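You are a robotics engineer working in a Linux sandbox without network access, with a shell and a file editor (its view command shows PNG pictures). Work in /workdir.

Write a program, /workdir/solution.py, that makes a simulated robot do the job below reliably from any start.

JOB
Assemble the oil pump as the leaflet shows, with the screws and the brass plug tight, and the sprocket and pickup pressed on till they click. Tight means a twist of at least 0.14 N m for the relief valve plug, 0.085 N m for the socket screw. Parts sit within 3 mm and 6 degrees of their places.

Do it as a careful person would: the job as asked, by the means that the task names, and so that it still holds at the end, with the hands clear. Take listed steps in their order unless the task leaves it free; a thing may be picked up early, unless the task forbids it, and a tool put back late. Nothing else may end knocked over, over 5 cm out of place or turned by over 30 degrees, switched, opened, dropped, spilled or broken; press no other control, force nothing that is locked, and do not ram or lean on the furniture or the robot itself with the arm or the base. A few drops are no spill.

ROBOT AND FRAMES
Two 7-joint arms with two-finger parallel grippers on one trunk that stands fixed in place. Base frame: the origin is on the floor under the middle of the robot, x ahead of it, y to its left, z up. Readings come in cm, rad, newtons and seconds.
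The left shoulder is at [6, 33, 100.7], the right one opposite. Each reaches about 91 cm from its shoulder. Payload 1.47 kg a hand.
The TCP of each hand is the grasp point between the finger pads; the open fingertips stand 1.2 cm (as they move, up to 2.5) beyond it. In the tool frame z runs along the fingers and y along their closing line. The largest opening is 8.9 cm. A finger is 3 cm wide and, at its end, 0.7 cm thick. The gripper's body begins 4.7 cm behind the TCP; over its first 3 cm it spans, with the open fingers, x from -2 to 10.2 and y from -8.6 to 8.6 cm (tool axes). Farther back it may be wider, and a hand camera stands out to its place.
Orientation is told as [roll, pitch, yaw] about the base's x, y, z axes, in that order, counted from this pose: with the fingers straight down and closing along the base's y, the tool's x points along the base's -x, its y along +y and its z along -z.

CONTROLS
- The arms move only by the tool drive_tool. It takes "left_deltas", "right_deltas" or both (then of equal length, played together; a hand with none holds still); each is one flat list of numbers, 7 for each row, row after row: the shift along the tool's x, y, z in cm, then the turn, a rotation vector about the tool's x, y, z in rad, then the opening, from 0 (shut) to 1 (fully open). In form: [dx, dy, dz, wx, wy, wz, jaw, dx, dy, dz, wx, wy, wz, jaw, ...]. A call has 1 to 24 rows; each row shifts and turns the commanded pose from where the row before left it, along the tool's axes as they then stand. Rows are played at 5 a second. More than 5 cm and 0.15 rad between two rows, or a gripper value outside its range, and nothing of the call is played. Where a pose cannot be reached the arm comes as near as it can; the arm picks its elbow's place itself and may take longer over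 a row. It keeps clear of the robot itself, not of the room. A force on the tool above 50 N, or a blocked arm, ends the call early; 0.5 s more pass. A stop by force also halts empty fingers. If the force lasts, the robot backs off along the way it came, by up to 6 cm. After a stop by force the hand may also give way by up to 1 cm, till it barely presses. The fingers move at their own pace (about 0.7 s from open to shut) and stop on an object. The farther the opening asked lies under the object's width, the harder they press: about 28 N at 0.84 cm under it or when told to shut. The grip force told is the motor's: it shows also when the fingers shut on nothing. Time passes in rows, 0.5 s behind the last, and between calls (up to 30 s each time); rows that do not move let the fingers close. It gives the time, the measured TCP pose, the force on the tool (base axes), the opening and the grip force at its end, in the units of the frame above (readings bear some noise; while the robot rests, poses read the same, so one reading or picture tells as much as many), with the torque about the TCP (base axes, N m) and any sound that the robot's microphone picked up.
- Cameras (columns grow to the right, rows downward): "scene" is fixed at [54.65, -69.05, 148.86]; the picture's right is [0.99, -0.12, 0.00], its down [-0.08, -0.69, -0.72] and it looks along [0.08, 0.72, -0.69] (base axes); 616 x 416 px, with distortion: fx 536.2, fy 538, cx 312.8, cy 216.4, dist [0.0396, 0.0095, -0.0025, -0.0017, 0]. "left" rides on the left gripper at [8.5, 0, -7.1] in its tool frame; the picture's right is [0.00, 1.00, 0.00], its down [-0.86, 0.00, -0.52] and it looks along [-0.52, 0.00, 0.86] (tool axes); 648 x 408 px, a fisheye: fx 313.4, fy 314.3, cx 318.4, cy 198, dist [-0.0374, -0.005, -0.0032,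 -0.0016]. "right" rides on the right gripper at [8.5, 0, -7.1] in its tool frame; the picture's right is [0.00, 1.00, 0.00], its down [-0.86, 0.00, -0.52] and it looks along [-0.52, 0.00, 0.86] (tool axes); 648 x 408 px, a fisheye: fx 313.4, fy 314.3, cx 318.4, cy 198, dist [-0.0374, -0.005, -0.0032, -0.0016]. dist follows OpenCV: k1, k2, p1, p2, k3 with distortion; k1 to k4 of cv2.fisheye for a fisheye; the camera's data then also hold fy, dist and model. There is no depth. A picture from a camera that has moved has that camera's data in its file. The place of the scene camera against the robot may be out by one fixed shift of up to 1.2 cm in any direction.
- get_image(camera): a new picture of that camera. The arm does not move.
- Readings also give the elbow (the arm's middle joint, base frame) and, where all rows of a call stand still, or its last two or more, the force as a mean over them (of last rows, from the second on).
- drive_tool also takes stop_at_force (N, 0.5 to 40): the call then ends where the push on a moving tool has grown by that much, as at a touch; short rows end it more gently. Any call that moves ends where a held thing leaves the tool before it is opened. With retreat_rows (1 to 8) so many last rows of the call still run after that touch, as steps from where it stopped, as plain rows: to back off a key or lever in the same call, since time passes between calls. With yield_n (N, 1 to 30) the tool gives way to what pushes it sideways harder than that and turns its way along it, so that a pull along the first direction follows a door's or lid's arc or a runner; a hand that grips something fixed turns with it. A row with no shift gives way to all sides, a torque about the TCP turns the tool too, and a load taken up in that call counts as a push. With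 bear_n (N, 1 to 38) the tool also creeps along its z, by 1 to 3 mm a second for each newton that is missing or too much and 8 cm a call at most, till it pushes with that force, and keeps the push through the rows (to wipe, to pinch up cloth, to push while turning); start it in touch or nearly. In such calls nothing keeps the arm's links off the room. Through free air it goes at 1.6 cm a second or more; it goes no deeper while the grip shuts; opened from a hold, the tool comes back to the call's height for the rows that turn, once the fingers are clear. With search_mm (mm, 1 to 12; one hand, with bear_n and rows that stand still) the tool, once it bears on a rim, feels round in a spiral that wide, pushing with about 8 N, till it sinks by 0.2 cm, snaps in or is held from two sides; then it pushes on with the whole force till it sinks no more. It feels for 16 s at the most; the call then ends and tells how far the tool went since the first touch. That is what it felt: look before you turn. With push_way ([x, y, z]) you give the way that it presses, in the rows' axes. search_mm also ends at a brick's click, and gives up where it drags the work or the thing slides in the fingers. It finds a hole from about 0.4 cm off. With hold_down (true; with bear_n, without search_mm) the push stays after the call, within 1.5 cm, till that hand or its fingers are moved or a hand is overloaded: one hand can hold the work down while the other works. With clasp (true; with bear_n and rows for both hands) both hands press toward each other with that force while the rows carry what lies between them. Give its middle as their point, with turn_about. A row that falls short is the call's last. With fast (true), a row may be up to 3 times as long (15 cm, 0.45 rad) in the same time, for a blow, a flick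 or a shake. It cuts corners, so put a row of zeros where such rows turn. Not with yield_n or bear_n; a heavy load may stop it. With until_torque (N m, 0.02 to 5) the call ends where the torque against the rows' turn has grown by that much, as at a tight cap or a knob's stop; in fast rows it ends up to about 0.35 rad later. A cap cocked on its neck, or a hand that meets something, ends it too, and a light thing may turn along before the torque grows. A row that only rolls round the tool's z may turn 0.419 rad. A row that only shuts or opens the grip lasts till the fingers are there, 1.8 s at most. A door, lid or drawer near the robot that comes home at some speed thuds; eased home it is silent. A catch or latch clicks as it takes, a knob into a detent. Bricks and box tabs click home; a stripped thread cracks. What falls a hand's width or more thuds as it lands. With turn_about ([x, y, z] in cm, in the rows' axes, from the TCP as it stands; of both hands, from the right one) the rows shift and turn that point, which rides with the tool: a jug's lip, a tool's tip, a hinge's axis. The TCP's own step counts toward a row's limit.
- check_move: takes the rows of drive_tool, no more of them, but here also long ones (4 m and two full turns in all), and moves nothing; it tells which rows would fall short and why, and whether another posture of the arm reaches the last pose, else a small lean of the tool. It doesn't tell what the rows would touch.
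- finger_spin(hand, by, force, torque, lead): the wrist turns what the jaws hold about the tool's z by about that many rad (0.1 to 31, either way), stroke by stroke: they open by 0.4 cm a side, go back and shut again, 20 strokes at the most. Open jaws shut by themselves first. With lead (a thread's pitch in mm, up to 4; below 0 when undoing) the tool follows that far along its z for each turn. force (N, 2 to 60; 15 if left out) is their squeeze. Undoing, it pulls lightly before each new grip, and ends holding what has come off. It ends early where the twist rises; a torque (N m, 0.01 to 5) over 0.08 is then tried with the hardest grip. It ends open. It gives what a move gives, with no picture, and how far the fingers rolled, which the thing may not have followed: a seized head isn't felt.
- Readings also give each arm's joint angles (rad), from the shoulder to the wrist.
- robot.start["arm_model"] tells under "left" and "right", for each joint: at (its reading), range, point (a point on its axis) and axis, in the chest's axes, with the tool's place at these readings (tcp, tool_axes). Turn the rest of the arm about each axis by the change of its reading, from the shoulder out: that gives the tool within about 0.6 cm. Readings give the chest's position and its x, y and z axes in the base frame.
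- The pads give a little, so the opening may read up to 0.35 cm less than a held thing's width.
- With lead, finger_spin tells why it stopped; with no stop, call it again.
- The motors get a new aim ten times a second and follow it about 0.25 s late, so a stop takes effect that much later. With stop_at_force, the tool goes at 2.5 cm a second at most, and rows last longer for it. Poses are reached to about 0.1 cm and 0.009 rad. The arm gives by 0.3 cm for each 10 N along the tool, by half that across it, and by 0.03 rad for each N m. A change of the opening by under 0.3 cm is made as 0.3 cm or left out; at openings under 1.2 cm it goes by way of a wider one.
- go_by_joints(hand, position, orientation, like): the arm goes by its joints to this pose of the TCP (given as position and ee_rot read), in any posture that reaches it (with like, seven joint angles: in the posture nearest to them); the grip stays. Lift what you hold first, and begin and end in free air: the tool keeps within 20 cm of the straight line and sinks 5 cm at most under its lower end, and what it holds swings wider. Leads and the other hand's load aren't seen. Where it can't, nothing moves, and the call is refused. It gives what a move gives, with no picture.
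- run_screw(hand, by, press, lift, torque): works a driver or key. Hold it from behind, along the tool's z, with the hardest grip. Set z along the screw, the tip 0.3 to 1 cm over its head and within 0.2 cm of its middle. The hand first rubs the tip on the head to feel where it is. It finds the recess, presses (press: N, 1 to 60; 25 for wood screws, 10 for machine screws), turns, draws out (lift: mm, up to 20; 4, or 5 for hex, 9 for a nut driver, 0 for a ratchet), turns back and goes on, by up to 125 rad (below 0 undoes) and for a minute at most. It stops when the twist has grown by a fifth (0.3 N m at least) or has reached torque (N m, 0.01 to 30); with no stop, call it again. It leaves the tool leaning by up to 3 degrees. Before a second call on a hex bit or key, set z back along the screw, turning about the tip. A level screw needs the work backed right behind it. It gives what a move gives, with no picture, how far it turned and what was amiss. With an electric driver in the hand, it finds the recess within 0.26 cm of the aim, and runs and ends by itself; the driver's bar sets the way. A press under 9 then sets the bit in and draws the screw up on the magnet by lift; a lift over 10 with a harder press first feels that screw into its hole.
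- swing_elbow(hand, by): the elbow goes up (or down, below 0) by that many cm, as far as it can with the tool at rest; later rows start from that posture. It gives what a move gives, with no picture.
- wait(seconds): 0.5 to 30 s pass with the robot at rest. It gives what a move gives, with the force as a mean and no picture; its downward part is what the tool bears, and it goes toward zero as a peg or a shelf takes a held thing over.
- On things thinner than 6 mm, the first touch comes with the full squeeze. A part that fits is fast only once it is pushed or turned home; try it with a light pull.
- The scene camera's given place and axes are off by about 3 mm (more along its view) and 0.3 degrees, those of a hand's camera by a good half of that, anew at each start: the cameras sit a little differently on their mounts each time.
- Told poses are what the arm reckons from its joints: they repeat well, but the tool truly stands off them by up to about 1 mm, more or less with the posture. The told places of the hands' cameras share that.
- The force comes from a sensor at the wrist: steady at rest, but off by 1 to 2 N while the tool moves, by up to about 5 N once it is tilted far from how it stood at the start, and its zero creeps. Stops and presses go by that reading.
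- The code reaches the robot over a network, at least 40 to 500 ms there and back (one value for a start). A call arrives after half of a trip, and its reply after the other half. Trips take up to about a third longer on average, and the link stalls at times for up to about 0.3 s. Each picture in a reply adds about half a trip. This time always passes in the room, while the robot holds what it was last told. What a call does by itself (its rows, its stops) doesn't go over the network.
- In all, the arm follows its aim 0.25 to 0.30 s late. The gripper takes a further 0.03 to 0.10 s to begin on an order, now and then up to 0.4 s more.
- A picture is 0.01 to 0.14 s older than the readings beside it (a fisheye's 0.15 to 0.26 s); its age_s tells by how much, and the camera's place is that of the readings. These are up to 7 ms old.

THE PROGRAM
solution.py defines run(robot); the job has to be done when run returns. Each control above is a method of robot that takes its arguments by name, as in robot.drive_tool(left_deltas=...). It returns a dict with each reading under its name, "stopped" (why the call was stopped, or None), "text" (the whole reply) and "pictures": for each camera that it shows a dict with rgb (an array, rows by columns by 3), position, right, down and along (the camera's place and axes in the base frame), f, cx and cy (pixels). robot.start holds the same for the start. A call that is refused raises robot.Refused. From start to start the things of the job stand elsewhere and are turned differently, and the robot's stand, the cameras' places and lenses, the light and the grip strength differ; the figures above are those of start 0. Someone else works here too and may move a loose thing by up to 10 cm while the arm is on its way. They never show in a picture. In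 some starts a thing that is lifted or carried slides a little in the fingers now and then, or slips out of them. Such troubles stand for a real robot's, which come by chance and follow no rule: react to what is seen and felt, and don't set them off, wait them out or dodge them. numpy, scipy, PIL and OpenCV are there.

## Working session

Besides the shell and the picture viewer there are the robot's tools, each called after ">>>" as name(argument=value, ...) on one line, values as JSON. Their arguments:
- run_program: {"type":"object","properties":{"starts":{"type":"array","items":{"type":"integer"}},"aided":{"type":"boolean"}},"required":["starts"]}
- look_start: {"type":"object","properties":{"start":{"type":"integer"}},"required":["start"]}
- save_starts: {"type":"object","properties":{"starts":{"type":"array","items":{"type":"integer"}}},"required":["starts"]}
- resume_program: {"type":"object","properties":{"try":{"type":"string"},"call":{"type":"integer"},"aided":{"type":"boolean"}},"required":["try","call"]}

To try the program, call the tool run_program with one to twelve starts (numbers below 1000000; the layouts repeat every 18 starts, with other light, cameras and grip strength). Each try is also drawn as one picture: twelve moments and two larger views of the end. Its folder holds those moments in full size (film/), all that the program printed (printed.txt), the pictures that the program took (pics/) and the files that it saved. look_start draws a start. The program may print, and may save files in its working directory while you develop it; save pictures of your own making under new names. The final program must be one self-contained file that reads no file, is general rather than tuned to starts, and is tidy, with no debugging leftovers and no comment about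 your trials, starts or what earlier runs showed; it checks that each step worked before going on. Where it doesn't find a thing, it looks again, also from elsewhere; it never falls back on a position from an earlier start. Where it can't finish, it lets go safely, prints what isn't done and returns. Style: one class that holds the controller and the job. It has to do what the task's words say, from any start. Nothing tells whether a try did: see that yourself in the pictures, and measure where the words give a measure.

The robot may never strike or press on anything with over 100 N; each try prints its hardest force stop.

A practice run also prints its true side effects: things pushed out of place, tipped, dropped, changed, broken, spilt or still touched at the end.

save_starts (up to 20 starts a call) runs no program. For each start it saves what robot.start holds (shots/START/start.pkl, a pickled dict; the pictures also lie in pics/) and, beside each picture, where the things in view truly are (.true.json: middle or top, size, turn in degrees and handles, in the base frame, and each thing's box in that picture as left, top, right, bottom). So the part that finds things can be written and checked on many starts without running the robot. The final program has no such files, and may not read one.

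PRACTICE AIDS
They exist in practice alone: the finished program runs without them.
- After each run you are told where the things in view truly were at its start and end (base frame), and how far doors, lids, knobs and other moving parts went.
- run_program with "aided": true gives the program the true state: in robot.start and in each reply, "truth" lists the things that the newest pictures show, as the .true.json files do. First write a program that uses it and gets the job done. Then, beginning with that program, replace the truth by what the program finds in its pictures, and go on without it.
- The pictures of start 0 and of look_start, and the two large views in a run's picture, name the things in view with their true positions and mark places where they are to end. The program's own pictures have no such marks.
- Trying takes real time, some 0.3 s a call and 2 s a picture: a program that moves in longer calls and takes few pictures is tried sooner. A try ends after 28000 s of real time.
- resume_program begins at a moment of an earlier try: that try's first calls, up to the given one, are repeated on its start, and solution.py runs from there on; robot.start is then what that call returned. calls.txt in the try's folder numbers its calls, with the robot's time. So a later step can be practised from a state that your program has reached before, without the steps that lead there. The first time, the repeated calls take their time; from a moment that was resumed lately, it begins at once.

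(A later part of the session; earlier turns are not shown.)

```bash
cd /workdir/dev && cat p2b_fallen.py; cat harness.py full.py build.py
```

```text
# A part that has fallen is found by its silhouette against the wood. It is taken as a set of rods,
# and it may be turned in any way.

def rods(name):
    """The start, end and radius of each rod of a part, in its frame."""
    found = []
    for middle, half, rounding, bottom, top in SHAPES[name]:
        if any(half):
            radius, length = (top - bottom) / 2, half[1] + rounding
            side = half[0] + rounding - radius
            found += [(np.array([x, -length, top - radius]), np.array([x, length, top - radius]), radius)
                      for x in np.linspace(-side, side, int(1.3 * side / radius) + 1)]
        else:
            found.append((np.append(middle, bottom), np.append(middle, top), rounding))
    return found


def skin(name):
    """Points all over a part, in its frame."""
    points = []
    for start, end, radius in rods(name):
        across = np.linalg.svd([end - start])[2][1:]
        points += [centre + radius * heading(np.arange(8) * PI / 4) @ across
                   for centre in np.linspace(start, end, int(np.linalg.norm(end - start) / 0.8) + 2)]
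    return np.vstack(points)


def level_grid(centre, span, cell, z):
    steps = np.arange(-span, span + cell / 2, cell)
    return np.stack(np.meshgrid(centre[0] + steps, centre[1] + steps, [z], indexing="ij"), -1)[:, :, 0]


def strangers(view, blocks):
    """The view as a picture of 1 where something unknown shows, -1 on wood, and 0 on the given blocks."""
    light = np.log(view.image + 4)
    colour = light - light[..., 1:2] * np.float32([1, 0, 1])
    bench = np.vstack([level_grid((62, y), 12, 0.5, BENCH_GUESS) for y in (-14, 14)])
    wood = sample(SimpleNamespace(image=colour), project(view, bench))[in_sight(view, bench)]
    red, bright, blue = np.moveaxis(colour - np.median(wood, 0), -1, 0)
    grey, black, brass = (blue - 0.1 * bright - 0.17) / 0.06, (-bright - 1.25) / 0.2, (-blue - 0.36) / 0.08
    image = np.clip(np.max([grey, black, brass, (abs(red + 0.06) - 0.33) / 0.06], 0), -1, 1).astype(np.float32)
    way = heading(np.arange(16) * PI / 8 + 0.1)
    for pose, half, rounding, bottom, top in blocks:
        corners = [at(pose, xy, z) for xy in np.sign(way) * half + way * (rounding + 0.12) for z in (bottom, top + 0.05)]
        cv2.fillConvexPoly(image, cv2.convexHull(np.rint(project(view, np.array(corners))).astype(np.int32)), 0)
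    return SimpleNamespace(**{**vars(view), "image": image})


def evidence(mask, grid):
    """What a picture of strangers shows on a grid of points; things larger than any part do not count."""
    values = sample(mask, project(mask, grid)) * in_sight(mask, grid)
    size = int(7.5 / np.linalg.norm(grid[0, 1] - grid[0, 0])) | 1
    large = cv2.morphologyEx((values > -0.8).astype(np.uint8), cv2.MORPH_OPEN, np.ones((size, size), np.uint8))
    return np.where(cv2.dilate(large, np.ones((3, 3), np.uint8)) > 0, np.minimum(values, 0), values)


def seeds(masks, centre, span, count):
    """The places at which the views agree best that something unknown is there."""
    grids = np.array([level_grid(centre, span, 0.2, BENCH_GUESS + height) for height in (0.5, 1.2, 2.0, 2.9, 4.0, 6.0)])
    votes = np.array([cv2.GaussianBlur(sum(evidence(mask, grid) for mask in masks), (0, 0), 1.2) for grid in grids])
    found = []
    while len(found) < count and votes.max() > 0.15 * len(masks):
        found.append(grids[np.unravel_index(votes.argmax(), votes.shape)])
        votes[np.linalg.norm((grids - found[-1])[..., :2], axis=-1) < 1.8] = -9
    return found


def covered(eye, points, name, origins, turns, margin=0.0):
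    """For each trial pose of a part, which of the points it hides from the eye."""
    ahead = unit(points.mean(0) - eye)
    axes = np.linalg.svd([ahead])[2][1:].T

    def flat(places):
        return ((places - eye) @ axes / ((places - eye) @ ahead)[:, None]).astype(np.float32)

    spots, hidden = flat(points).T, False
    for start, end, radius in rods(name):
        starts, ends = origins + turns.apply(start), origins + turns.apply(end)
        ray, a, b = (starts + ends) / 2 - eye, flat(starts), flat(ends)
        way, depth = unit(b - a + 1e-9), (ray @ ahead)[:, None].astype(np.float32)
        end_on = abs((unit(ends - starts) * unit(ray)).sum(1))[:, None].astype(np.float32)
        along, across = (abs(w @ spots - (w * (a + b) / 2).sum(1)[:, None]) for w in (way, way[:, ::-1] * np.float32([1, -1])))
        beyond = np.maximum(along - np.linalg.norm(b - a, axis=1)[:, None] / 2 - margin / depth, 0) / (end_on + 0.02)
        hidden = hidden | (beyond ** 2 + across ** 2 < ((radius + margin) / depth) ** 2)
    return hidden


def silhouette_fit(masks, name, seed, ground):
    """The resting pose near seed in which a part covers the most of what is unknown and the least wood, found by
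    breeding trial poses. ground(points) gives the height of what lies below."""
    surface, random = skin(name), np.random.default_rng(0)
    middle, size = (surface.min(0) + surface.max(0)) / 2, np.ptp(surface, axis=0).max()
    grid = level_grid(seed, 0.8 * size + 1.5, (size + 2.5) / 40, seed[2])
    points, patches = grid.reshape(-1, 3), [(mask.origin, evidence(mask, grid).ravel()) for mask in masks]
    middles, turns = seed + random.normal(0, 0.2 * size, (2000, 3)), Rotation.random(2000, 0)
    for spread in 0.82 ** np.arange(20):
        outside = middles[:, None] + (surface - middle) @ turns.inv().as_matrix()
        middles[:, 2] += (ground(outside) - outside[..., 2]).max(1)
        origins = middles - turns.apply(middle)
        score = sum(covered(eye, points, name, origins, turns).astype(np.float32) @ values for eye, values in patches)
        best = np.argsort(0.2 * abs(score.max()) * middles[:, 2] / size - score)[:int(8 + 70 * spread)]
        origin, turn, centre, parents = origins[best[:1]], turns[best[:1]], middles[best[0]], np.resize(best, 400)
        noise = random.normal(0, spread, (400, 6)) * (np.arange(400) >= len(best))[:, None]
        middles, turns = middles[parents] + 0.12 * size * noise[:, :3], Rotation.from_rotvec(0.45 * noise[:, 3:]) * turns[parents]
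    met, total = 0, 1e-6
    for eye, values in patches:
        inside, around = (covered(eye, points, name, origin, turn, margin)[0] for margin in (0, 0.6))
        met += np.maximum(values[inside], 0).sum()
        total += (0.3 + 0.7 * abs(values[inside])).sum() + np.maximum(values[around & ~inside], 0).sum()
    return SimpleNamespace(name=name, origin=origin[0], axes=turn[0].as_matrix(), middle=centre, merit=met / total)

import pickle, base64, time, traceback
np.set_printoptions(precision=2, suppress=True, linewidth=170)
SNAP = True
class Dev(PumpAssembly):
    n = 0; tag = ''; done = 0; pics = 0
    def call(self, control, **a):
        self.n += 1
        try: super().call(control, **a)
        finally:
            r = self.state
            stop = (r['stopped'] or '').split(';')[0].replace('the force on the tool changed by as much as was asked', 'touch')
            extra = {k: v for k, v in r.items() if k in ('heard', 'fingers rolled') or 'first touch' in k}
            self.watch(r)
            if stop or extra: print('      [%d %.0fs]' % (self.n, r['clock']), control, stop, extra or '')
    TN = {'spindle': 'idler spindle', 'dowel': 'dowel pin', 'plunger': 'relief plunger', 'spring': 'relief spring', 'cover': 'pump cover', 'screw': 'socket screw',
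          'plug': 'relief valve plug', 'sprocket': 'drive sprocket', 'pickup': 'oil pickup', 'key': 't-handle hex key', 'housing': 'pump housing'}
    def watch(self, r):
        T = r.get('truth') or []
        seen = vars(self).setdefault('seen', {})
        for hand, h in self.held.items():
            ts = [t for t in T if h and t['name'].lower() == self.TN.get(h.name, h.name)]
            if ts:
                o, ax = self.held_frame(hand); c = o + ax[:, 2] * tallness(h.name) / 2
                t = min(ts, key=lambda t: np.linalg.norm(t['centre'] - c)); d = (t['centre'] - c) @ self.pose(hand)[1]
                if not hasattr(h, 'last') or np.linalg.norm(d - h.last[0]) > 0.17 or abs(t['tilt'] - h.last[1]) > 3:
                    print('      true[%d %.0fs]' % (self.n, r['clock']), h.name, d, 'tilt', t['tilt'], 'w', self.width(hand), 'F', r[hand + '_gripper_force']); h.last = d, t['tilt']
        for t in T:
            if t['name'] in ('pump housing', 'pump cover', 'idler gear', 'drive sprocket') and not any(h and self.TN.get(h.name, h.name) == t['name'] for h in self.held.values()):
                c = np.array(t['centre']); old = seen.setdefault(t['name'], c)
                if np.linalg.norm(c - old) > 1.0 and min(np.linalg.norm(c - self.pose(h)[0]) for h in SIDE) > 9: print('      MOVED[%d %.0fs]' % (self.n, r['clock']), t['name'], old, c)
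                seen[t['name']] = c
    def look(self, hand):
        self.n += 1; robot = self.robot; got = {}
        class Tap:
            def __getattr__(s, k): return getattr(robot, k)
            def get_image(s, **a): got.update(robot.get_image(**a)); return got
        self.robot = Tap()
        try: v = super().look(hand)
        finally: self.robot = robot
        d = dict(vars(v)); d['image'] = cv2.imencode('.png', np.clip(v.image * 0.7, 0, 255).astype(np.uint8))[1]
        d.update(truth=got.get('truth'), where=dict(self.where), held=self.held[hand], fitted=list(self.fitted), stock=self.stock, bench=self.bench[hand])
        pickle.dump(d, open('v%04d_%s.pkl' % (self.n, self.tag or (self.held[hand].name if self.held[hand] else '')), 'wb'))
        return v
    def snap(self, hand, tag):
        old, self.tag = self.tag, tag; v = self.look(hand); self.tag = old; return v
    def mark(self, name):
        self.call('wait', seconds=0.5)
        d = {k: v for k, v in vars(self).items() if k not in ('robot', 'state', 'drop')}
        pickle.dump(d, open('mark_%s.pkl' % name, 'wb')); print('== mark', name, 'call', self.n, 't', self.state['clock'])
    def restore(self):
        if STATE:
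            new = self.stock; vars(self).update(pickle.loads(base64.b64decode(STATE)))
            self.stock = {k: v[len(v) - len(self.stock[k]):] for k, v in new.items()}
            self.fitted = [(a, tuple(b), c) for a, b, c in self.fitted]
    def match(self, view, name, centre, span, yaws, extra=()):
        ms = super().match(view, name, centre, span, yaws, extra)
        for m in ms[:1]:
            if np.ndim(span) == 0 or m.merit > 0.6: print('    match[%d]' % self.n, name, np.max(span), m.pose, '%.2f %.2f' % (m.share, m.merit))
        return ms
    def grip(self, hand, name, *a):
        try: super().grip(hand, name, *a)
        finally: print('   grip', hand, name, self.width(hand), self.force(hand), self.held[hand] and self.held[hand].foot)
        if SNAP: self.snap(hand, 'grip ' + name)
    def inspect(self, hand, *a):
        h = self.held[hand]; f, a0 = h.foot, h.axes; super().inspect(hand, *a)
        print('   inspect', h.foot, h.foot - f, Rotation.from_matrix(h.axes @ a0.T).as_rotvec())
    def gauge(self, hand):
        a = self.held[hand].foot; super().gauge(hand); print('   gauge', self.held[hand].foot - a)
    def truth_of(self, name, near):
        ts = [t for t in self.state.get('truth') or [] if t['name'].lower() == self.TN.get(name, name)]
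        t = min(ts, key=lambda t: np.linalg.norm(t['centre'] - near), default=None)
        return t and (t['centre'], t['tilt'])
    def look_round(self, name, place, distance, span):
        self.tag = 'round%d %s' % (distance, name); t0 = time.time(); p = super().look_round(name, place, distance, span); self.tag = ''
        print('   round[%d]' % self.n, name, place, '%.2f' % p.merit, *((p.middle, 'tilt %.0f' % np.degrees(np.arccos(p.axes[2, 2])), 'TRUE', self.truth_of(name, p.middle)) if p.merit else ()))
        return p
    def plan_pick(self, hand, part):
        t0 = time.time(); p = super().plan_pick(hand, part)
        print('   plan_pick', hand, *(('aside %.1f' % (p.yaw - outward(hand, p.goal)), 'pitch %.0f' % np.degrees(-p.lean @ heading(p.yaw)), p.local, 'open %.1f' % p.opening, p.proper) if p else (None,)), '%.0fs' % (time.time() - t0))
        return p
    def lay_down(self, hand, opening):
        super().lay_down(hand, opening); y, l = self.stance(hand); print('   laid', self.last_place, 'pitch %.0f' % np.degrees(-l @ heading(y)))
    def insert(self, hand, hole, mouth, depth, turn=0.0, lodged=None, thing='housing'):
        n = self.n; super().insert(hand, hole, mouth, depth, turn, lodged, thing)
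        print('   inserted', thing, '%.2f of %.2f' % (mouth - self.height(hand, self.held[hand].foot, thing), depth), 'calls', self.n - n, (self.point(hand, self.held[hand].foot) - at(self.where[thing], hole))[:2])
    def press(self, hand, local, limit, floor, wiggle=0.0):
        a = self.height(hand, local); super().press(hand, local, limit, floor, wiggle); print('   press', limit, wiggle, '%.2f -> %.2f' % (a, self.height(hand, local)), self.force(hand))
    def push_home(self, hand, hole, top, limit, across=0.0):
        r = super().push_home(hand, hole, top, limit, across); print('   excess %.2f' % r); return r
    def twist(self, hand, local, torque):
        n = self.n; r = super().twist(hand, local, torque); print('   twist', r, self.n - n, 'z %.2f' % self.height(hand, local)); return r
    def roll(self, hand, angles, local, **o):
        r = super().roll(hand, angles, local, **o)
        if 'bear_n' in o: print('    stroke', (self.point(hand, local) - self.where['housing'][:3]) @ spin(self.where['housing'][3]))
        elif len(angles) == 3: print('%.2f' % self.state[hand + '_wrist_torque'][2], end=' ')
        return r
    def calibrate(self, hand):
        super().calibrate(hand); print('   cal', self.where['housing'], self.mount[hand][:3], self.mount[hand][3:] * 100)
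    def plan_grip(self, hand, name):
        p = super().plan_grip(hand, name); print('    plan', hand, name, np.degrees(p.yaw).round(), np.degrees(p.lean).round(), p.ready); return p
def run(robot, J=Dev, last=99):
    j=J(robot); j.restore(); import sys,io
    out=sys.stdout; sys.stdout=open('log.txt','w',buffering=1); end='ALL DONE'; mis=[]
    for k,(name,step) in enumerate(j.steps()):
        if k<j.done or k>=last: continue
        print('##',name)
        for tries in range(6):
            try:
                if tries: j.regroup()
                step(); break
            except Exception as e:
                mis.append('%s: %s (%d)'%(name,e,j.n)); print('!!',mis[-1],[(t.name,t.lineno) for t in traceback.extract_tb(e.__traceback__)])
                if not isinstance(e,(RuntimeError,robot.Refused)): tries=9; break
        else: tries=9
        if tries==9: end='FAIL'; break
        j.done=k+1; j.mark(str(k+1))
    print(end); sys.stdout=out; print(end,mis)
import sys,base64,pickle
D='/workdir/dev/'
src=''.join(open(D+f).read() for f in('p1_geom.py','p2_vision.py','p2b_fallen.py','p3_job.py'))
if len(sys.argv)>1:
    st=''
    if len(sys.argv)>2:
        b=open(f'/workdir/runs/{sys.argv[2]}/mark_{sys.argv[3]}.pkl','rb').read(); st=base64.b64encode(b).decode(); print('resume at call',pickle.loads(b)['n'])
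    src+=open(D+'harness.py').read()+f'\nSTATE={st!r}\n'+open(D+sys.argv[1]).read()
compile(src,'s','exec'); open('/workdir/solution.py','w').write(src)
```

```bash
cd /workdir/dev && sed -n 1,420p p3_job.py
```

```text
# Room to move. A block is a box with round corners: (pose, half sides, rounding, bottom, top).

def solid(name, pose):
    return [(np.append(at(pose, middle), pose[3]), *rest) for middle, *rest in SHAPES[name]]


def beside(points, block):
    """How far each point is from the block as seen from above."""
    pose, half, rounding = block[:3]
    local = (points[..., :2] - pose[:2]) @ spin(pose[3])[:2, :2]
    return np.linalg.norm(np.maximum(abs(local) - half, 0), axis=-1) - rounding


def gaps(points, blocks):
    """How far each point is from the nearest block."""
    nearest = np.full(points.shape[:-1], 99.0)
    for block in blocks:
        height = points[..., 2] - block[0][2]
        nearest = np.minimum(nearest, np.maximum(beside(points, block), np.maximum(height - block[4], block[3] - height)))
    return nearest


def underside(name):
    """Points round the lower edges of a thing, in its frame."""
    points = []
    for middle, half, rounding, bottom, _ in SHAPES[name]:
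        points.append(ring(middle, rounding, bottom, 12)[:, :3])
        if any(half):
            points.append(box(half[0] + rounding, half[1] + rounding, bottom)[:, :3])
    return np.vstack(points)


def footprint(name, pose):
    return pose[:3] + underside(name) @ spin(pose[3]).T


def hand_boxes(width):
    """The wrist, the gripper's body, and the fingers with their links, as corner pairs in the tool's frame."""
    gap, tip = width / 2, fingertip(width)
    boxes = [([-4.4, -4.4, -20.0], [4.4, 4.4, -7.7]), ([-2.0, -4.2 - gap, -7.7], [10.2, 4.2 + gap, -4.7])]
    for low, high in (([-1.5, gap, tip - 4.2], [1.5, gap + 0.7, tip]),
                      ([-1.3, gap + 0.5, -4.7], [1.3, gap + 1.5, tip - 1.25]),
                      ([-1.9, gap + 0.4, -4.7], [1.9, gap + 4.2, tip - 3.8])):
        boxes += [(low, high), (np.multiply(low, [1, -1, 1]), np.multiply(high, [1, -1, 1]))]
    return boxes


def hand_points(width):
    return np.vstack([np.stack(np.meshgrid(*[np.linspace(a, b, min(int(abs(b - a) / 0.8) + 2, 7)) for a, b in zip(*corners)]),
                               -1).reshape(-1, 3) for corners in hand_boxes(width)])


def shoulder(hand):
    return np.array([6.0, 33.0 * SIDE[hand], 100.7])


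def stretch(hand, tcp, tool):
    """The distance from shoulder to wrist that a pose of the tool takes."""
    arm = tcp - 24.7 * tool[:, 2] - shoulder(hand)
    along = arm @ tool[:, 2]
    return np.hypot(np.linalg.norm(arm - along[..., None] * tool[:, 2], axis=-1) - 7.6, along)


def outward(hand, point):
    """The yaw in the middle of the wrist's range, at which the camera is on the side away from the shoulder."""
    dx, dy = point[:2] - shoulder(hand)[:2]
    return np.arctan2(dy, dx) + SIDE[hand] * PI


def in_range(hand, point, yaw, period=2 * PI):
    """The yaw nearest to the middle of the wrist's range that differs from yaw by whole periods."""
    return outward(hand, point) + wrap(yaw - outward(hand, point), period)


def stance(hand, tcp, tool):
    """The yaw and lean that give these axes of the tool."""
    lean = tool[:2, 2] / np.sinc(np.arccos(np.clip(-tool[2, 2], -1, 1)) / PI)
    forward = -(attitude(0, -lean) @ attitude(0) @ tool)[:, 0]
    return in_range(hand, tcp, np.arctan2(forward[1], forward[0])), lean


def aim(goal, yaw, lean=(0, 0), local=(0, 0, 0)):
    """A pose of the tool that has its point local at goal."""
    tool = attitude(yaw, lean)
    return SimpleNamespace(goal=goal, yaw=yaw, lean=np.array(lean, float), local=np.array(local, float), tool=tool,
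                           tcp=goal - tool @ local)


def raised(target, height):
    return aim(target.goal + height * UP, target.yaw, target.lean, target.local)


def reaches(hand, target):
    """Whether the arm gets to an aim, and to just above it."""
    return (abs(target.yaw - outward(hand, target.tcp)) < 2.7
            and max(stretch(hand, target.tcp + [[0, 0, 0], [0, 0, 5]], target.tool)) < MAX_STRETCH)


def poise(hand, held, place, yaw):
    """The aim that has a held part upright, with its foot at place and turned to yaw."""
    return aim(place, *stance(hand, place, spin(yaw) @ held.axes.T), held.foot)


def holding(name, tcp, tool, origin, axes, point):
    """How a part sits in the hand once the pads have shut on this point of it."""
    return SimpleNamespace(name=name, foot=(origin - tcp) @ tool - [0, (point - tcp) @ tool[:, 1], 0], axes=tool.T @ axes)


def nearer_hand(point):
    return "left" if point[1] > 0 else "right"


def other(hand):
    return "left" if hand == "right" else "right"


class PumpAssembly:
    """Drives both arms through the leaflet's steps. A step that goes wrong raises RuntimeError."""

    def __init__(self, robot):
        self.robot = robot
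        self.state = robot.start
        self.opening = {hand: FULL_OPEN for hand in SIDE}
        self.mount = {hand: np.zeros(6) for hand in SIDE}
        self.bench = {hand: BENCH_GUESS for hand in SIDE}
        self.held = {hand: None for hand in SIDE}
        self.busy = None
        self.where = {}
        self.stock = {name: list(spots) for layout in RACKS.values() for name, spots in layout.items()}
        self.fitted = []
        self.work_place = None
        self.tight = set()
        self.snaps = 0
        self.last_place = None
        self.random = np.random.default_rng(0)

    # ---------------------------------------------------------------- moving

    def call(self, control, **arguments):
        self.state = getattr(self.robot, control)(**arguments)
        self.snaps += any(sound in str(self.state.get("heard")) for sound in ("snap", "click"))
        for hand, held in self.held.items():
            if held and (self.width(hand) < 0.2 or "left the tool" in str(self.state["stopped"])):
                self.held[hand], self.last_place = None, self.pose(hand)[0]
                raise RuntimeError(f"the {held.name} slipped out of the {hand} hand")

    def pose(self, hand):
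        turn = Rotation.from_euler("xyz", self.state[hand + "_ee_rot"]).as_matrix()
        return np.array(self.state[hand + "_position"], float), turn @ attitude(0)

    def point(self, hand, local):
        tcp, tool = self.pose(hand)
        return tcp + tool @ local

    def wrist(self, hand):
        """The last joint's angle, counted clockwise as seen from above."""
        return -SIDE[hand] * self.state[hand + "_joint angles"][6]

    def stance(self, hand):
        """The tool's yaw and lean now; the wrist's angle tells which way round it is wound."""
        tcp, tool = self.pose(hand)
        (yaw, lean), rough = stance(hand, tcp, tool), outward(hand, tcp) - self.wrist(hand)
        return rough + wrap(yaw - rough), lean

    def width(self, hand):
        return self.state[hand + "_grip_width"]

    def force(self, hand):
        return np.array(self.state.get(hand + "_mean force", self.state[hand + "_contact_force"]))

    def drive(self, hand, rows, **options):
        """Plays rows of shift and turn at the present opening; tells whether they all ran."""
        rows = np.c_[rows, np.full(len(rows), self.opening[hand] / FULL_OPEN)]
        for first in range(0, len(rows), 24):
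            self.call("drive_tool", **{hand + "_deltas": rows[first:first + 24].ravel().tolist()}, **options)
            if self.state["stopped"]:
                return False
        return True

    def shift(self, hand, way, step=3.0, **options):
        count = int(np.linalg.norm(way) / step) + 1
        return self.drive(hand, np.tile(np.r_[self.pose(hand)[1].T @ way / count, 0, 0, 0], (count, 1)), **options)

    def follow(self, hand, route, step=4.0, **options):
        """Moves the TCP in straight lines through a list of aims."""
        tcp, tool = self.pose(hand)
        rows, angles = [], np.hstack(self.stance(hand))
        for target in route:
            turn = np.r_[target.yaw, target.lean] - angles
            count = int(max(np.linalg.norm(target.tcp - tcp) / step, np.linalg.norm(turn) / 0.13)) + 1
            for _ in range(count):
                angles = angles + turn / count
                following = attitude(angles[0], angles[1:])
                rows.append(np.r_[tool.T @ (target.tcp - tcp) / count, Rotation.from_matrix(tool.T @ following).as_rotvec()])
                tool = following
            tcp = target.tcp
        return self.drive(hand, np.array(rows), **options)

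    def travel(self, hand, target, ignore=(), hover=False):
        """Goes to an aim: up, across clear of everything, and down unless it is to hover. The other arm first makes way."""
        if self.busy == other(hand):
            self.rest(other(hand))
        self.busy = hand
        start, (yaw, lean) = self.pose(hand)[0], self.stance(hand)
        end, held = target.tcp, self.held[hand]
        body = hand_points(max(self.width(hand), self.opening[hand]))
        if held:
            body = np.vstack([body, held.foot + skin(held.name) @ held.axes.T])
        shares = np.linspace(0, 1, int(np.linalg.norm(end - start) + 8 * abs(target.yaw - yaw)) + 2)
        swept = np.vstack([(start + s * (end - start)) * [1, 1, 0]
                           + body @ attitude(yaw + s * (target.yaw - yaw), lean + s * (target.lean - lean)).T for s in shares])
        far = np.linalg.norm((end - start)[:2]) > 2.0
        level = self.bench[hand] + (3.3 if far else 0.5) - swept[:, 2].min()
        for block in self.blocks(ignore):
            near = beside(swept, block) < 1.0
            if near.any():
                level = max(level, block[0][2] + block[4] + 0.7 - swept[near, 2].min())
        route = [aim(np.append(start[:2], level), yaw, lean)] if level > start[2] + 0.05 else []
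        route.append(raised(target, max(level - end[2], 0)))
        if level > end[2] + 0.05 and not hover:
            route.append(target)
        if not self.follow(hand, route, 2.5 if held else 4.0):
            raise RuntimeError(f"the {hand} arm was stopped on its way: {self.state['stopped']}")
        if np.linalg.norm(self.pose(hand)[0] - route[-1].tcp) > 1.0:
            raise RuntimeError(f"the {hand} arm fell short of its aim")

    def settle(self, hand, goal, local, tolerance=0.06):
        """Takes out what the arm's dead band leaves between a point of the tool and its goal."""
        for _ in range(5):
            miss = goal - self.point(hand, local)
            if np.linalg.norm(miss[:2]) < tolerance and abs(miss[2]) < 0.1:
                break
            self.shift(hand, miss * (0.7 if np.linalg.norm(miss) < 0.2 else 1.0), 0.6)

    def descend(self, hand, target):
        """Brings the open fingers down round a thing."""
        self.follow(hand, [raised(target, self.point(hand, target.local)[2] - target.goal[2])], 1.0)
        if not self.follow(hand, [target], 0.5, stop_at_force=10):
            raise RuntimeError(f"the {hand} hand met something on its way down")

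    def set_opening(self, hand, opening):
        self.opening[hand] = opening
        self.drive(hand, np.zeros((1, 6)))
        self.call("wait", seconds=0.5)

    def rest(self, hand):
        self.busy = None
        self.travel(hand, aim(np.array([48.0, 30.0 * SIDE[hand], 96.0]), SIDE[hand] * PI))
        self.busy = None

    def press(self, hand, local, limit, floor, wiggle=0.0):
        """Pushes a point of the tool down step by step, till it reaches the height floor, something snaps, or
        the force is at its limit. The arm's give is made up for, so that the push stays plumb. With wiggle,
        the tool also turns to and fro by that angle under the load."""
        tcp, tool = self.pose(hand)
        inward, start = unit((shoulder(hand) - tcp) * [1, 1, 0]), tcp + tool @ local
        asked, snaps = np.zeros(6), self.snaps
        pause = np.outer([1, 1, -1, -1, -1, -1, 1, 1, 0, 0] if wiggle else [0, 0], np.r_[0, 0, 0, wiggle / 2 * UP @ tool])
        for _ in range(24):
            force = self.force(hand)
            if self.snaps > snaps or force[2] > limit - 0.5 or self.point(hand, local)[2] < floor:
                break
            down, touching = np.clip(0.07 * (limit - force[2]), 0.08, 0.2 + 0.01 * force[2]), force[2] > 1
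            way = touching * (0.36 * down * inward + 0.025 * force * [1, 1, 0]) - down * UP
            row = np.r_[way @ tool, 0.6 * touching * Rotation.from_matrix(self.pose(hand)[1].T @ tool).as_rotvec()]
            asked += row
            if not self.drive(hand, np.vstack([row, pause if touching else pause[-2:]]), turn_about=list(local)):
                return
        back = np.r_[(self.point(hand, local) - start) @ tool, 0, 0, 0] - asked
        self.drive(hand, np.tile(back / 4, (4, 1)), turn_about=list(local))

    def roll(self, hand, angles, local, **options):
        """Rolls the tool clockwise, as seen from above, about a line through one of its points."""
        return self.drive(hand, np.outer(angles, [0, 0, 0, 0, 0, 1]), turn_about=list(local), **options)

    def twist(self, hand, local, torque):
        """Turns on in small steps till the wrist feels this torque, or the torque grows no more; tells whether
        it came near to it."""
        self.roll(hand, [-0.04, 0, 0], local)
        zero, felt = max(self.state[hand + "_wrist_torque"][2], 0), [0.0] * 4
        while felt[-1] < torque and not felt[-1] <= felt[-4] > 0.8 * torque and len(felt) < 22 and self.wrist(hand) < WRIST_RANGE:
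            self.roll(hand, [0.045, 0, 0], local)
            felt.append(self.state[hand + "_wrist_torque"][2] - zero)
        self.roll(hand, [-0.08], local)
        return max(felt) > 0.8 * torque

    # ---------------------------------------------------------------- looking

    def solids(self, name, pose):
        """The blocks of a thing with all that stands in or on it."""
        parts = [(part, spot, HOLE_FLOOR[name]) for part in RACKS.get(name, []) for spot in self.stock[part]]
        parts += self.fitted if name == "housing" else []
        return solid(name, pose) + [block for part, spot, z in parts for block in solid(part, np.append(at(pose, spot, z), pose[3]))]

    def blocks(self, ignore=()):
        """Everything that stands on the bench now."""
        return [block for name, pose in self.where.items() if name not in ignore for block in self.solids(name, pose)]

    def vacant(self, rack):
        """The place and radius of each empty hole of a rack."""
        return [(spot, SHAPES[part][0][2] + 0.04) for part, spots in RACKS[rack].items() for spot in spots
                if spot not in self.stock[part]]

    def has(self, name, hole=None):
        return sum(part == name and hole in (None, spot) for part, spot, _ in self.fitted)

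    def look(self, hand):
        self.call("wait", seconds=0.5)
        picture = self.robot.get_image(camera=hand)["pictures"][hand]
        image = cv2.GaussianBlur(picture["rgb"].astype(np.float32), (0, 0), 0.6)
        image *= 110 / np.median(image[60:300, 120:520].mean(2))
        tcp, tool = self.pose(hand)
        view = SimpleNamespace(
            hand=hand, image=image, origin=np.array(picture["position"], float), tcp=tcp, tool=tool, width=self.width(hand),
            axes=np.stack([picture["right"], picture["down"], picture["along"]], 1), dist=np.array(picture["dist"]),
            focal=np.array([picture["f"], picture["fy"]]), centre=np.array([picture["cx"], picture["cy"]]))
        return remounted(view, self.mount[hand])

    def unhidden(self, view, edges, pose, blocks):
        """The part of an outline that neither the blocks nor the hand's load hide."""
        if self.held[view.hand]:
            origin, axes = self.held_frame(view.hand)
            blocks = blocks + solid(self.held[view.hand].name, np.append(origin, np.arctan2(axes[1, 0], axes[0, 0])))
        points = placed(edges, pose)[:, None, :3]
        rays = points + unit(view.origin - points) * np.arange(0.3, 12, 0.25)[:, None]
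        return edges[gaps(rays, blocks).min(1) > 0]

    def outline(self, name):
        """The edges that a thing has as it is now."""
        if name in RACKS:
            return np.vstack([OUTLINES[name]] + [holes([spot], radius, tallness(name), 10) for spot, radius in self.vacant(name)])
        return cover(DECK) if name == "housing" and self.has("cover") else OUTLINES[name]

    def match(self, view, name, centre, span, yaws, extra=()):
        """The poses that a thing may have in a view, best first, with the share of its outline that meets edges."""
        edges, near, others, matches = self.outline(name), np.max(span) < 2, self.blocks([name]), []
        sought = edges[edges[:, 2] > 0]
        if near and name in RACKS:
            sought = np.vstack([self.unhidden(view, edges, centre, others + self.solids(name, centre)), sought[:1]])
        for pose, score in search(view, np.vstack([sought, *extra]), self.bench[view.hand], centre, span, yaws,
                                  *((0.1, 1) if near else (0.14, 4))):
            if near or gaps(pose[:3] + 0.2 * UP, others) > 1.0:
                for flip in (0, PI) if name in ("cover", "housing") and np.ptp(yaws) > 6 else (0,):
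                    guess = pose + [0, 0, 0, flip]
                    seen = self.unhidden(view, edges, guess, others + self.solids(name, guess))
                    if len(seen) > len(sought) / 4:
                        found, share = fit(view, seen, guess, [1, 1, 0 if name in WHEELS else 0.2, 0.2])
                        matches.append(SimpleNamespace(name=name, pose=found, share=share, merit=share + score / 2))
        return sorted(matches, key=lambda match: -match.merit)

    def locate(self, view, name):
        """Measures a thing anew, where it was or farther off; tells whether the view shows it."""
        known, any_yaw = self.where[name], all_yaws(name, OUTLINES[name])
        matches = self.match(view, name, known, 1.0, any_yaw if name in WHEELS else known[3] + np.linspace(-0.12, 0.12, 9))
        if not any(match.share > 0.6 for match in matches):
            matches += self.match(view, name, known, 11.0, any_yaw if name in LOOSE else known[3] + np.linspace(-1.4, 1.4, 71))
        matches = [match for match in matches if match.share > (0.55 if name in WHEELS else 0.42)]
        if matches:
            self.where[name] = max(matches, key=lambda match: match.merit).pose
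        return bool(matches)

    def spot(self, hand, name):
        """Measures a thing from where the hand is, else from higher up and from the sides, else over the whole bench."""
        for turn in (None, 0, 1.0, -1.0):
            if turn is not None:
                yaw = outward(hand, self.where[name]) + turn
                place = at(self.where[name], (0, 0), 19.0) + 5 * np.append(heading(yaw), 0)
                self.travel(hand, aim(place, yaw, -0.55 * heading(yaw)))
            if self.locate(self.look(hand), name):
                return
        del self.where[name]
        self.survey([name])

    def approach(self, hand, name, target, fitting=False):
        """Goes to target(), an aim that depends on where a thing is, and measures the thing from there.
        For fitting, a housing that has strayed from the work place is brought back first."""
        for _ in range(5):
            self.travel(hand, target())
            self.spot(hand, name)
            if fitting and self.strayed(2.5, 0.3):
                self.bring_housing(other(hand) if self.held[hand] else hand)
            elif np.linalg.norm(target().goal - self.point(hand, target().local)) < 1.0:
                return
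        raise RuntimeError(f"the {hand} hand does not get to the {name}")

    def survey(self, names=tuple(OUTLINES)):
        """Looks down on the bench strip by strip and keeps the best match for each of these things."""
        matches, missing = [], list(names)
        for x, strips in ((64.0, (19.0, -23.0, -2.0)), (67.0, (24.0, 9.0, -10.0, -26.0)), (56.0, (17.0, -20.0, -1.0))):
            for y in strips:
                hand = nearer_hand([x, y])
                self.travel(hand, aim(np.array([x, y, 93.3]), SIDE[hand] * PI, (0.61, 0)))
                view = self.look(hand)
                for name in missing:
                    extra = [CONTENTS[name]] if name in CONTENTS and not self.fitted else []
                    matches += self.match(view, name, [x + 7, y], (20, 16), all_yaws(name, OUTLINES[name]), extra)
            for match in sorted(matches, key=lambda match: (match.name in SYMMETRY, -match.merit)):
                sure = match.merit > (0.83 if match.name in SYMMETRY else 1.05)
                if sure and match.name in missing and gaps(match.pose[:3] + 0.2 * UP, self.blocks()) > 1.0:
                    self.where[match.name] = match.pose
                    missing.remove(match.name)
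            if not missing:
                return
        raise RuntimeError("not to be seen: " + ", ".join(missing))

    def calibrate(self, hand):
        """Finds how the hand's camera really sits, from three views of the housing."""
        self.opening[hand] = FULL_OPEN
        for _ in range(3):
            centre, views, poses = at(self.where["housing"], (0.5, 0), 10.0), [], []
            for turn, lean in ((-1.45, 0), (0, 0.55), (1.45, 0)):
                yaw = outward(hand, centre) + SIDE[hand] * turn
                self.travel(hand, aim(centre, yaw, -lean * heading(yaw)))
                views.append(self.look(hand))
                self.locate(views[-1], "housing")
                poses.append(self.where["housing"])
            values, share = align(lambda x: [(remounted(v, x[4:]), placed(OUTLINES["housing"], x[:4])) for v in views],
                                  np.r_[poses[-1], np.zeros(6)], [1, 1, 1, 0.3] + [0.3] * 3 + [0.005] * 3, (8, 5, 3, 2, 1.5))
```

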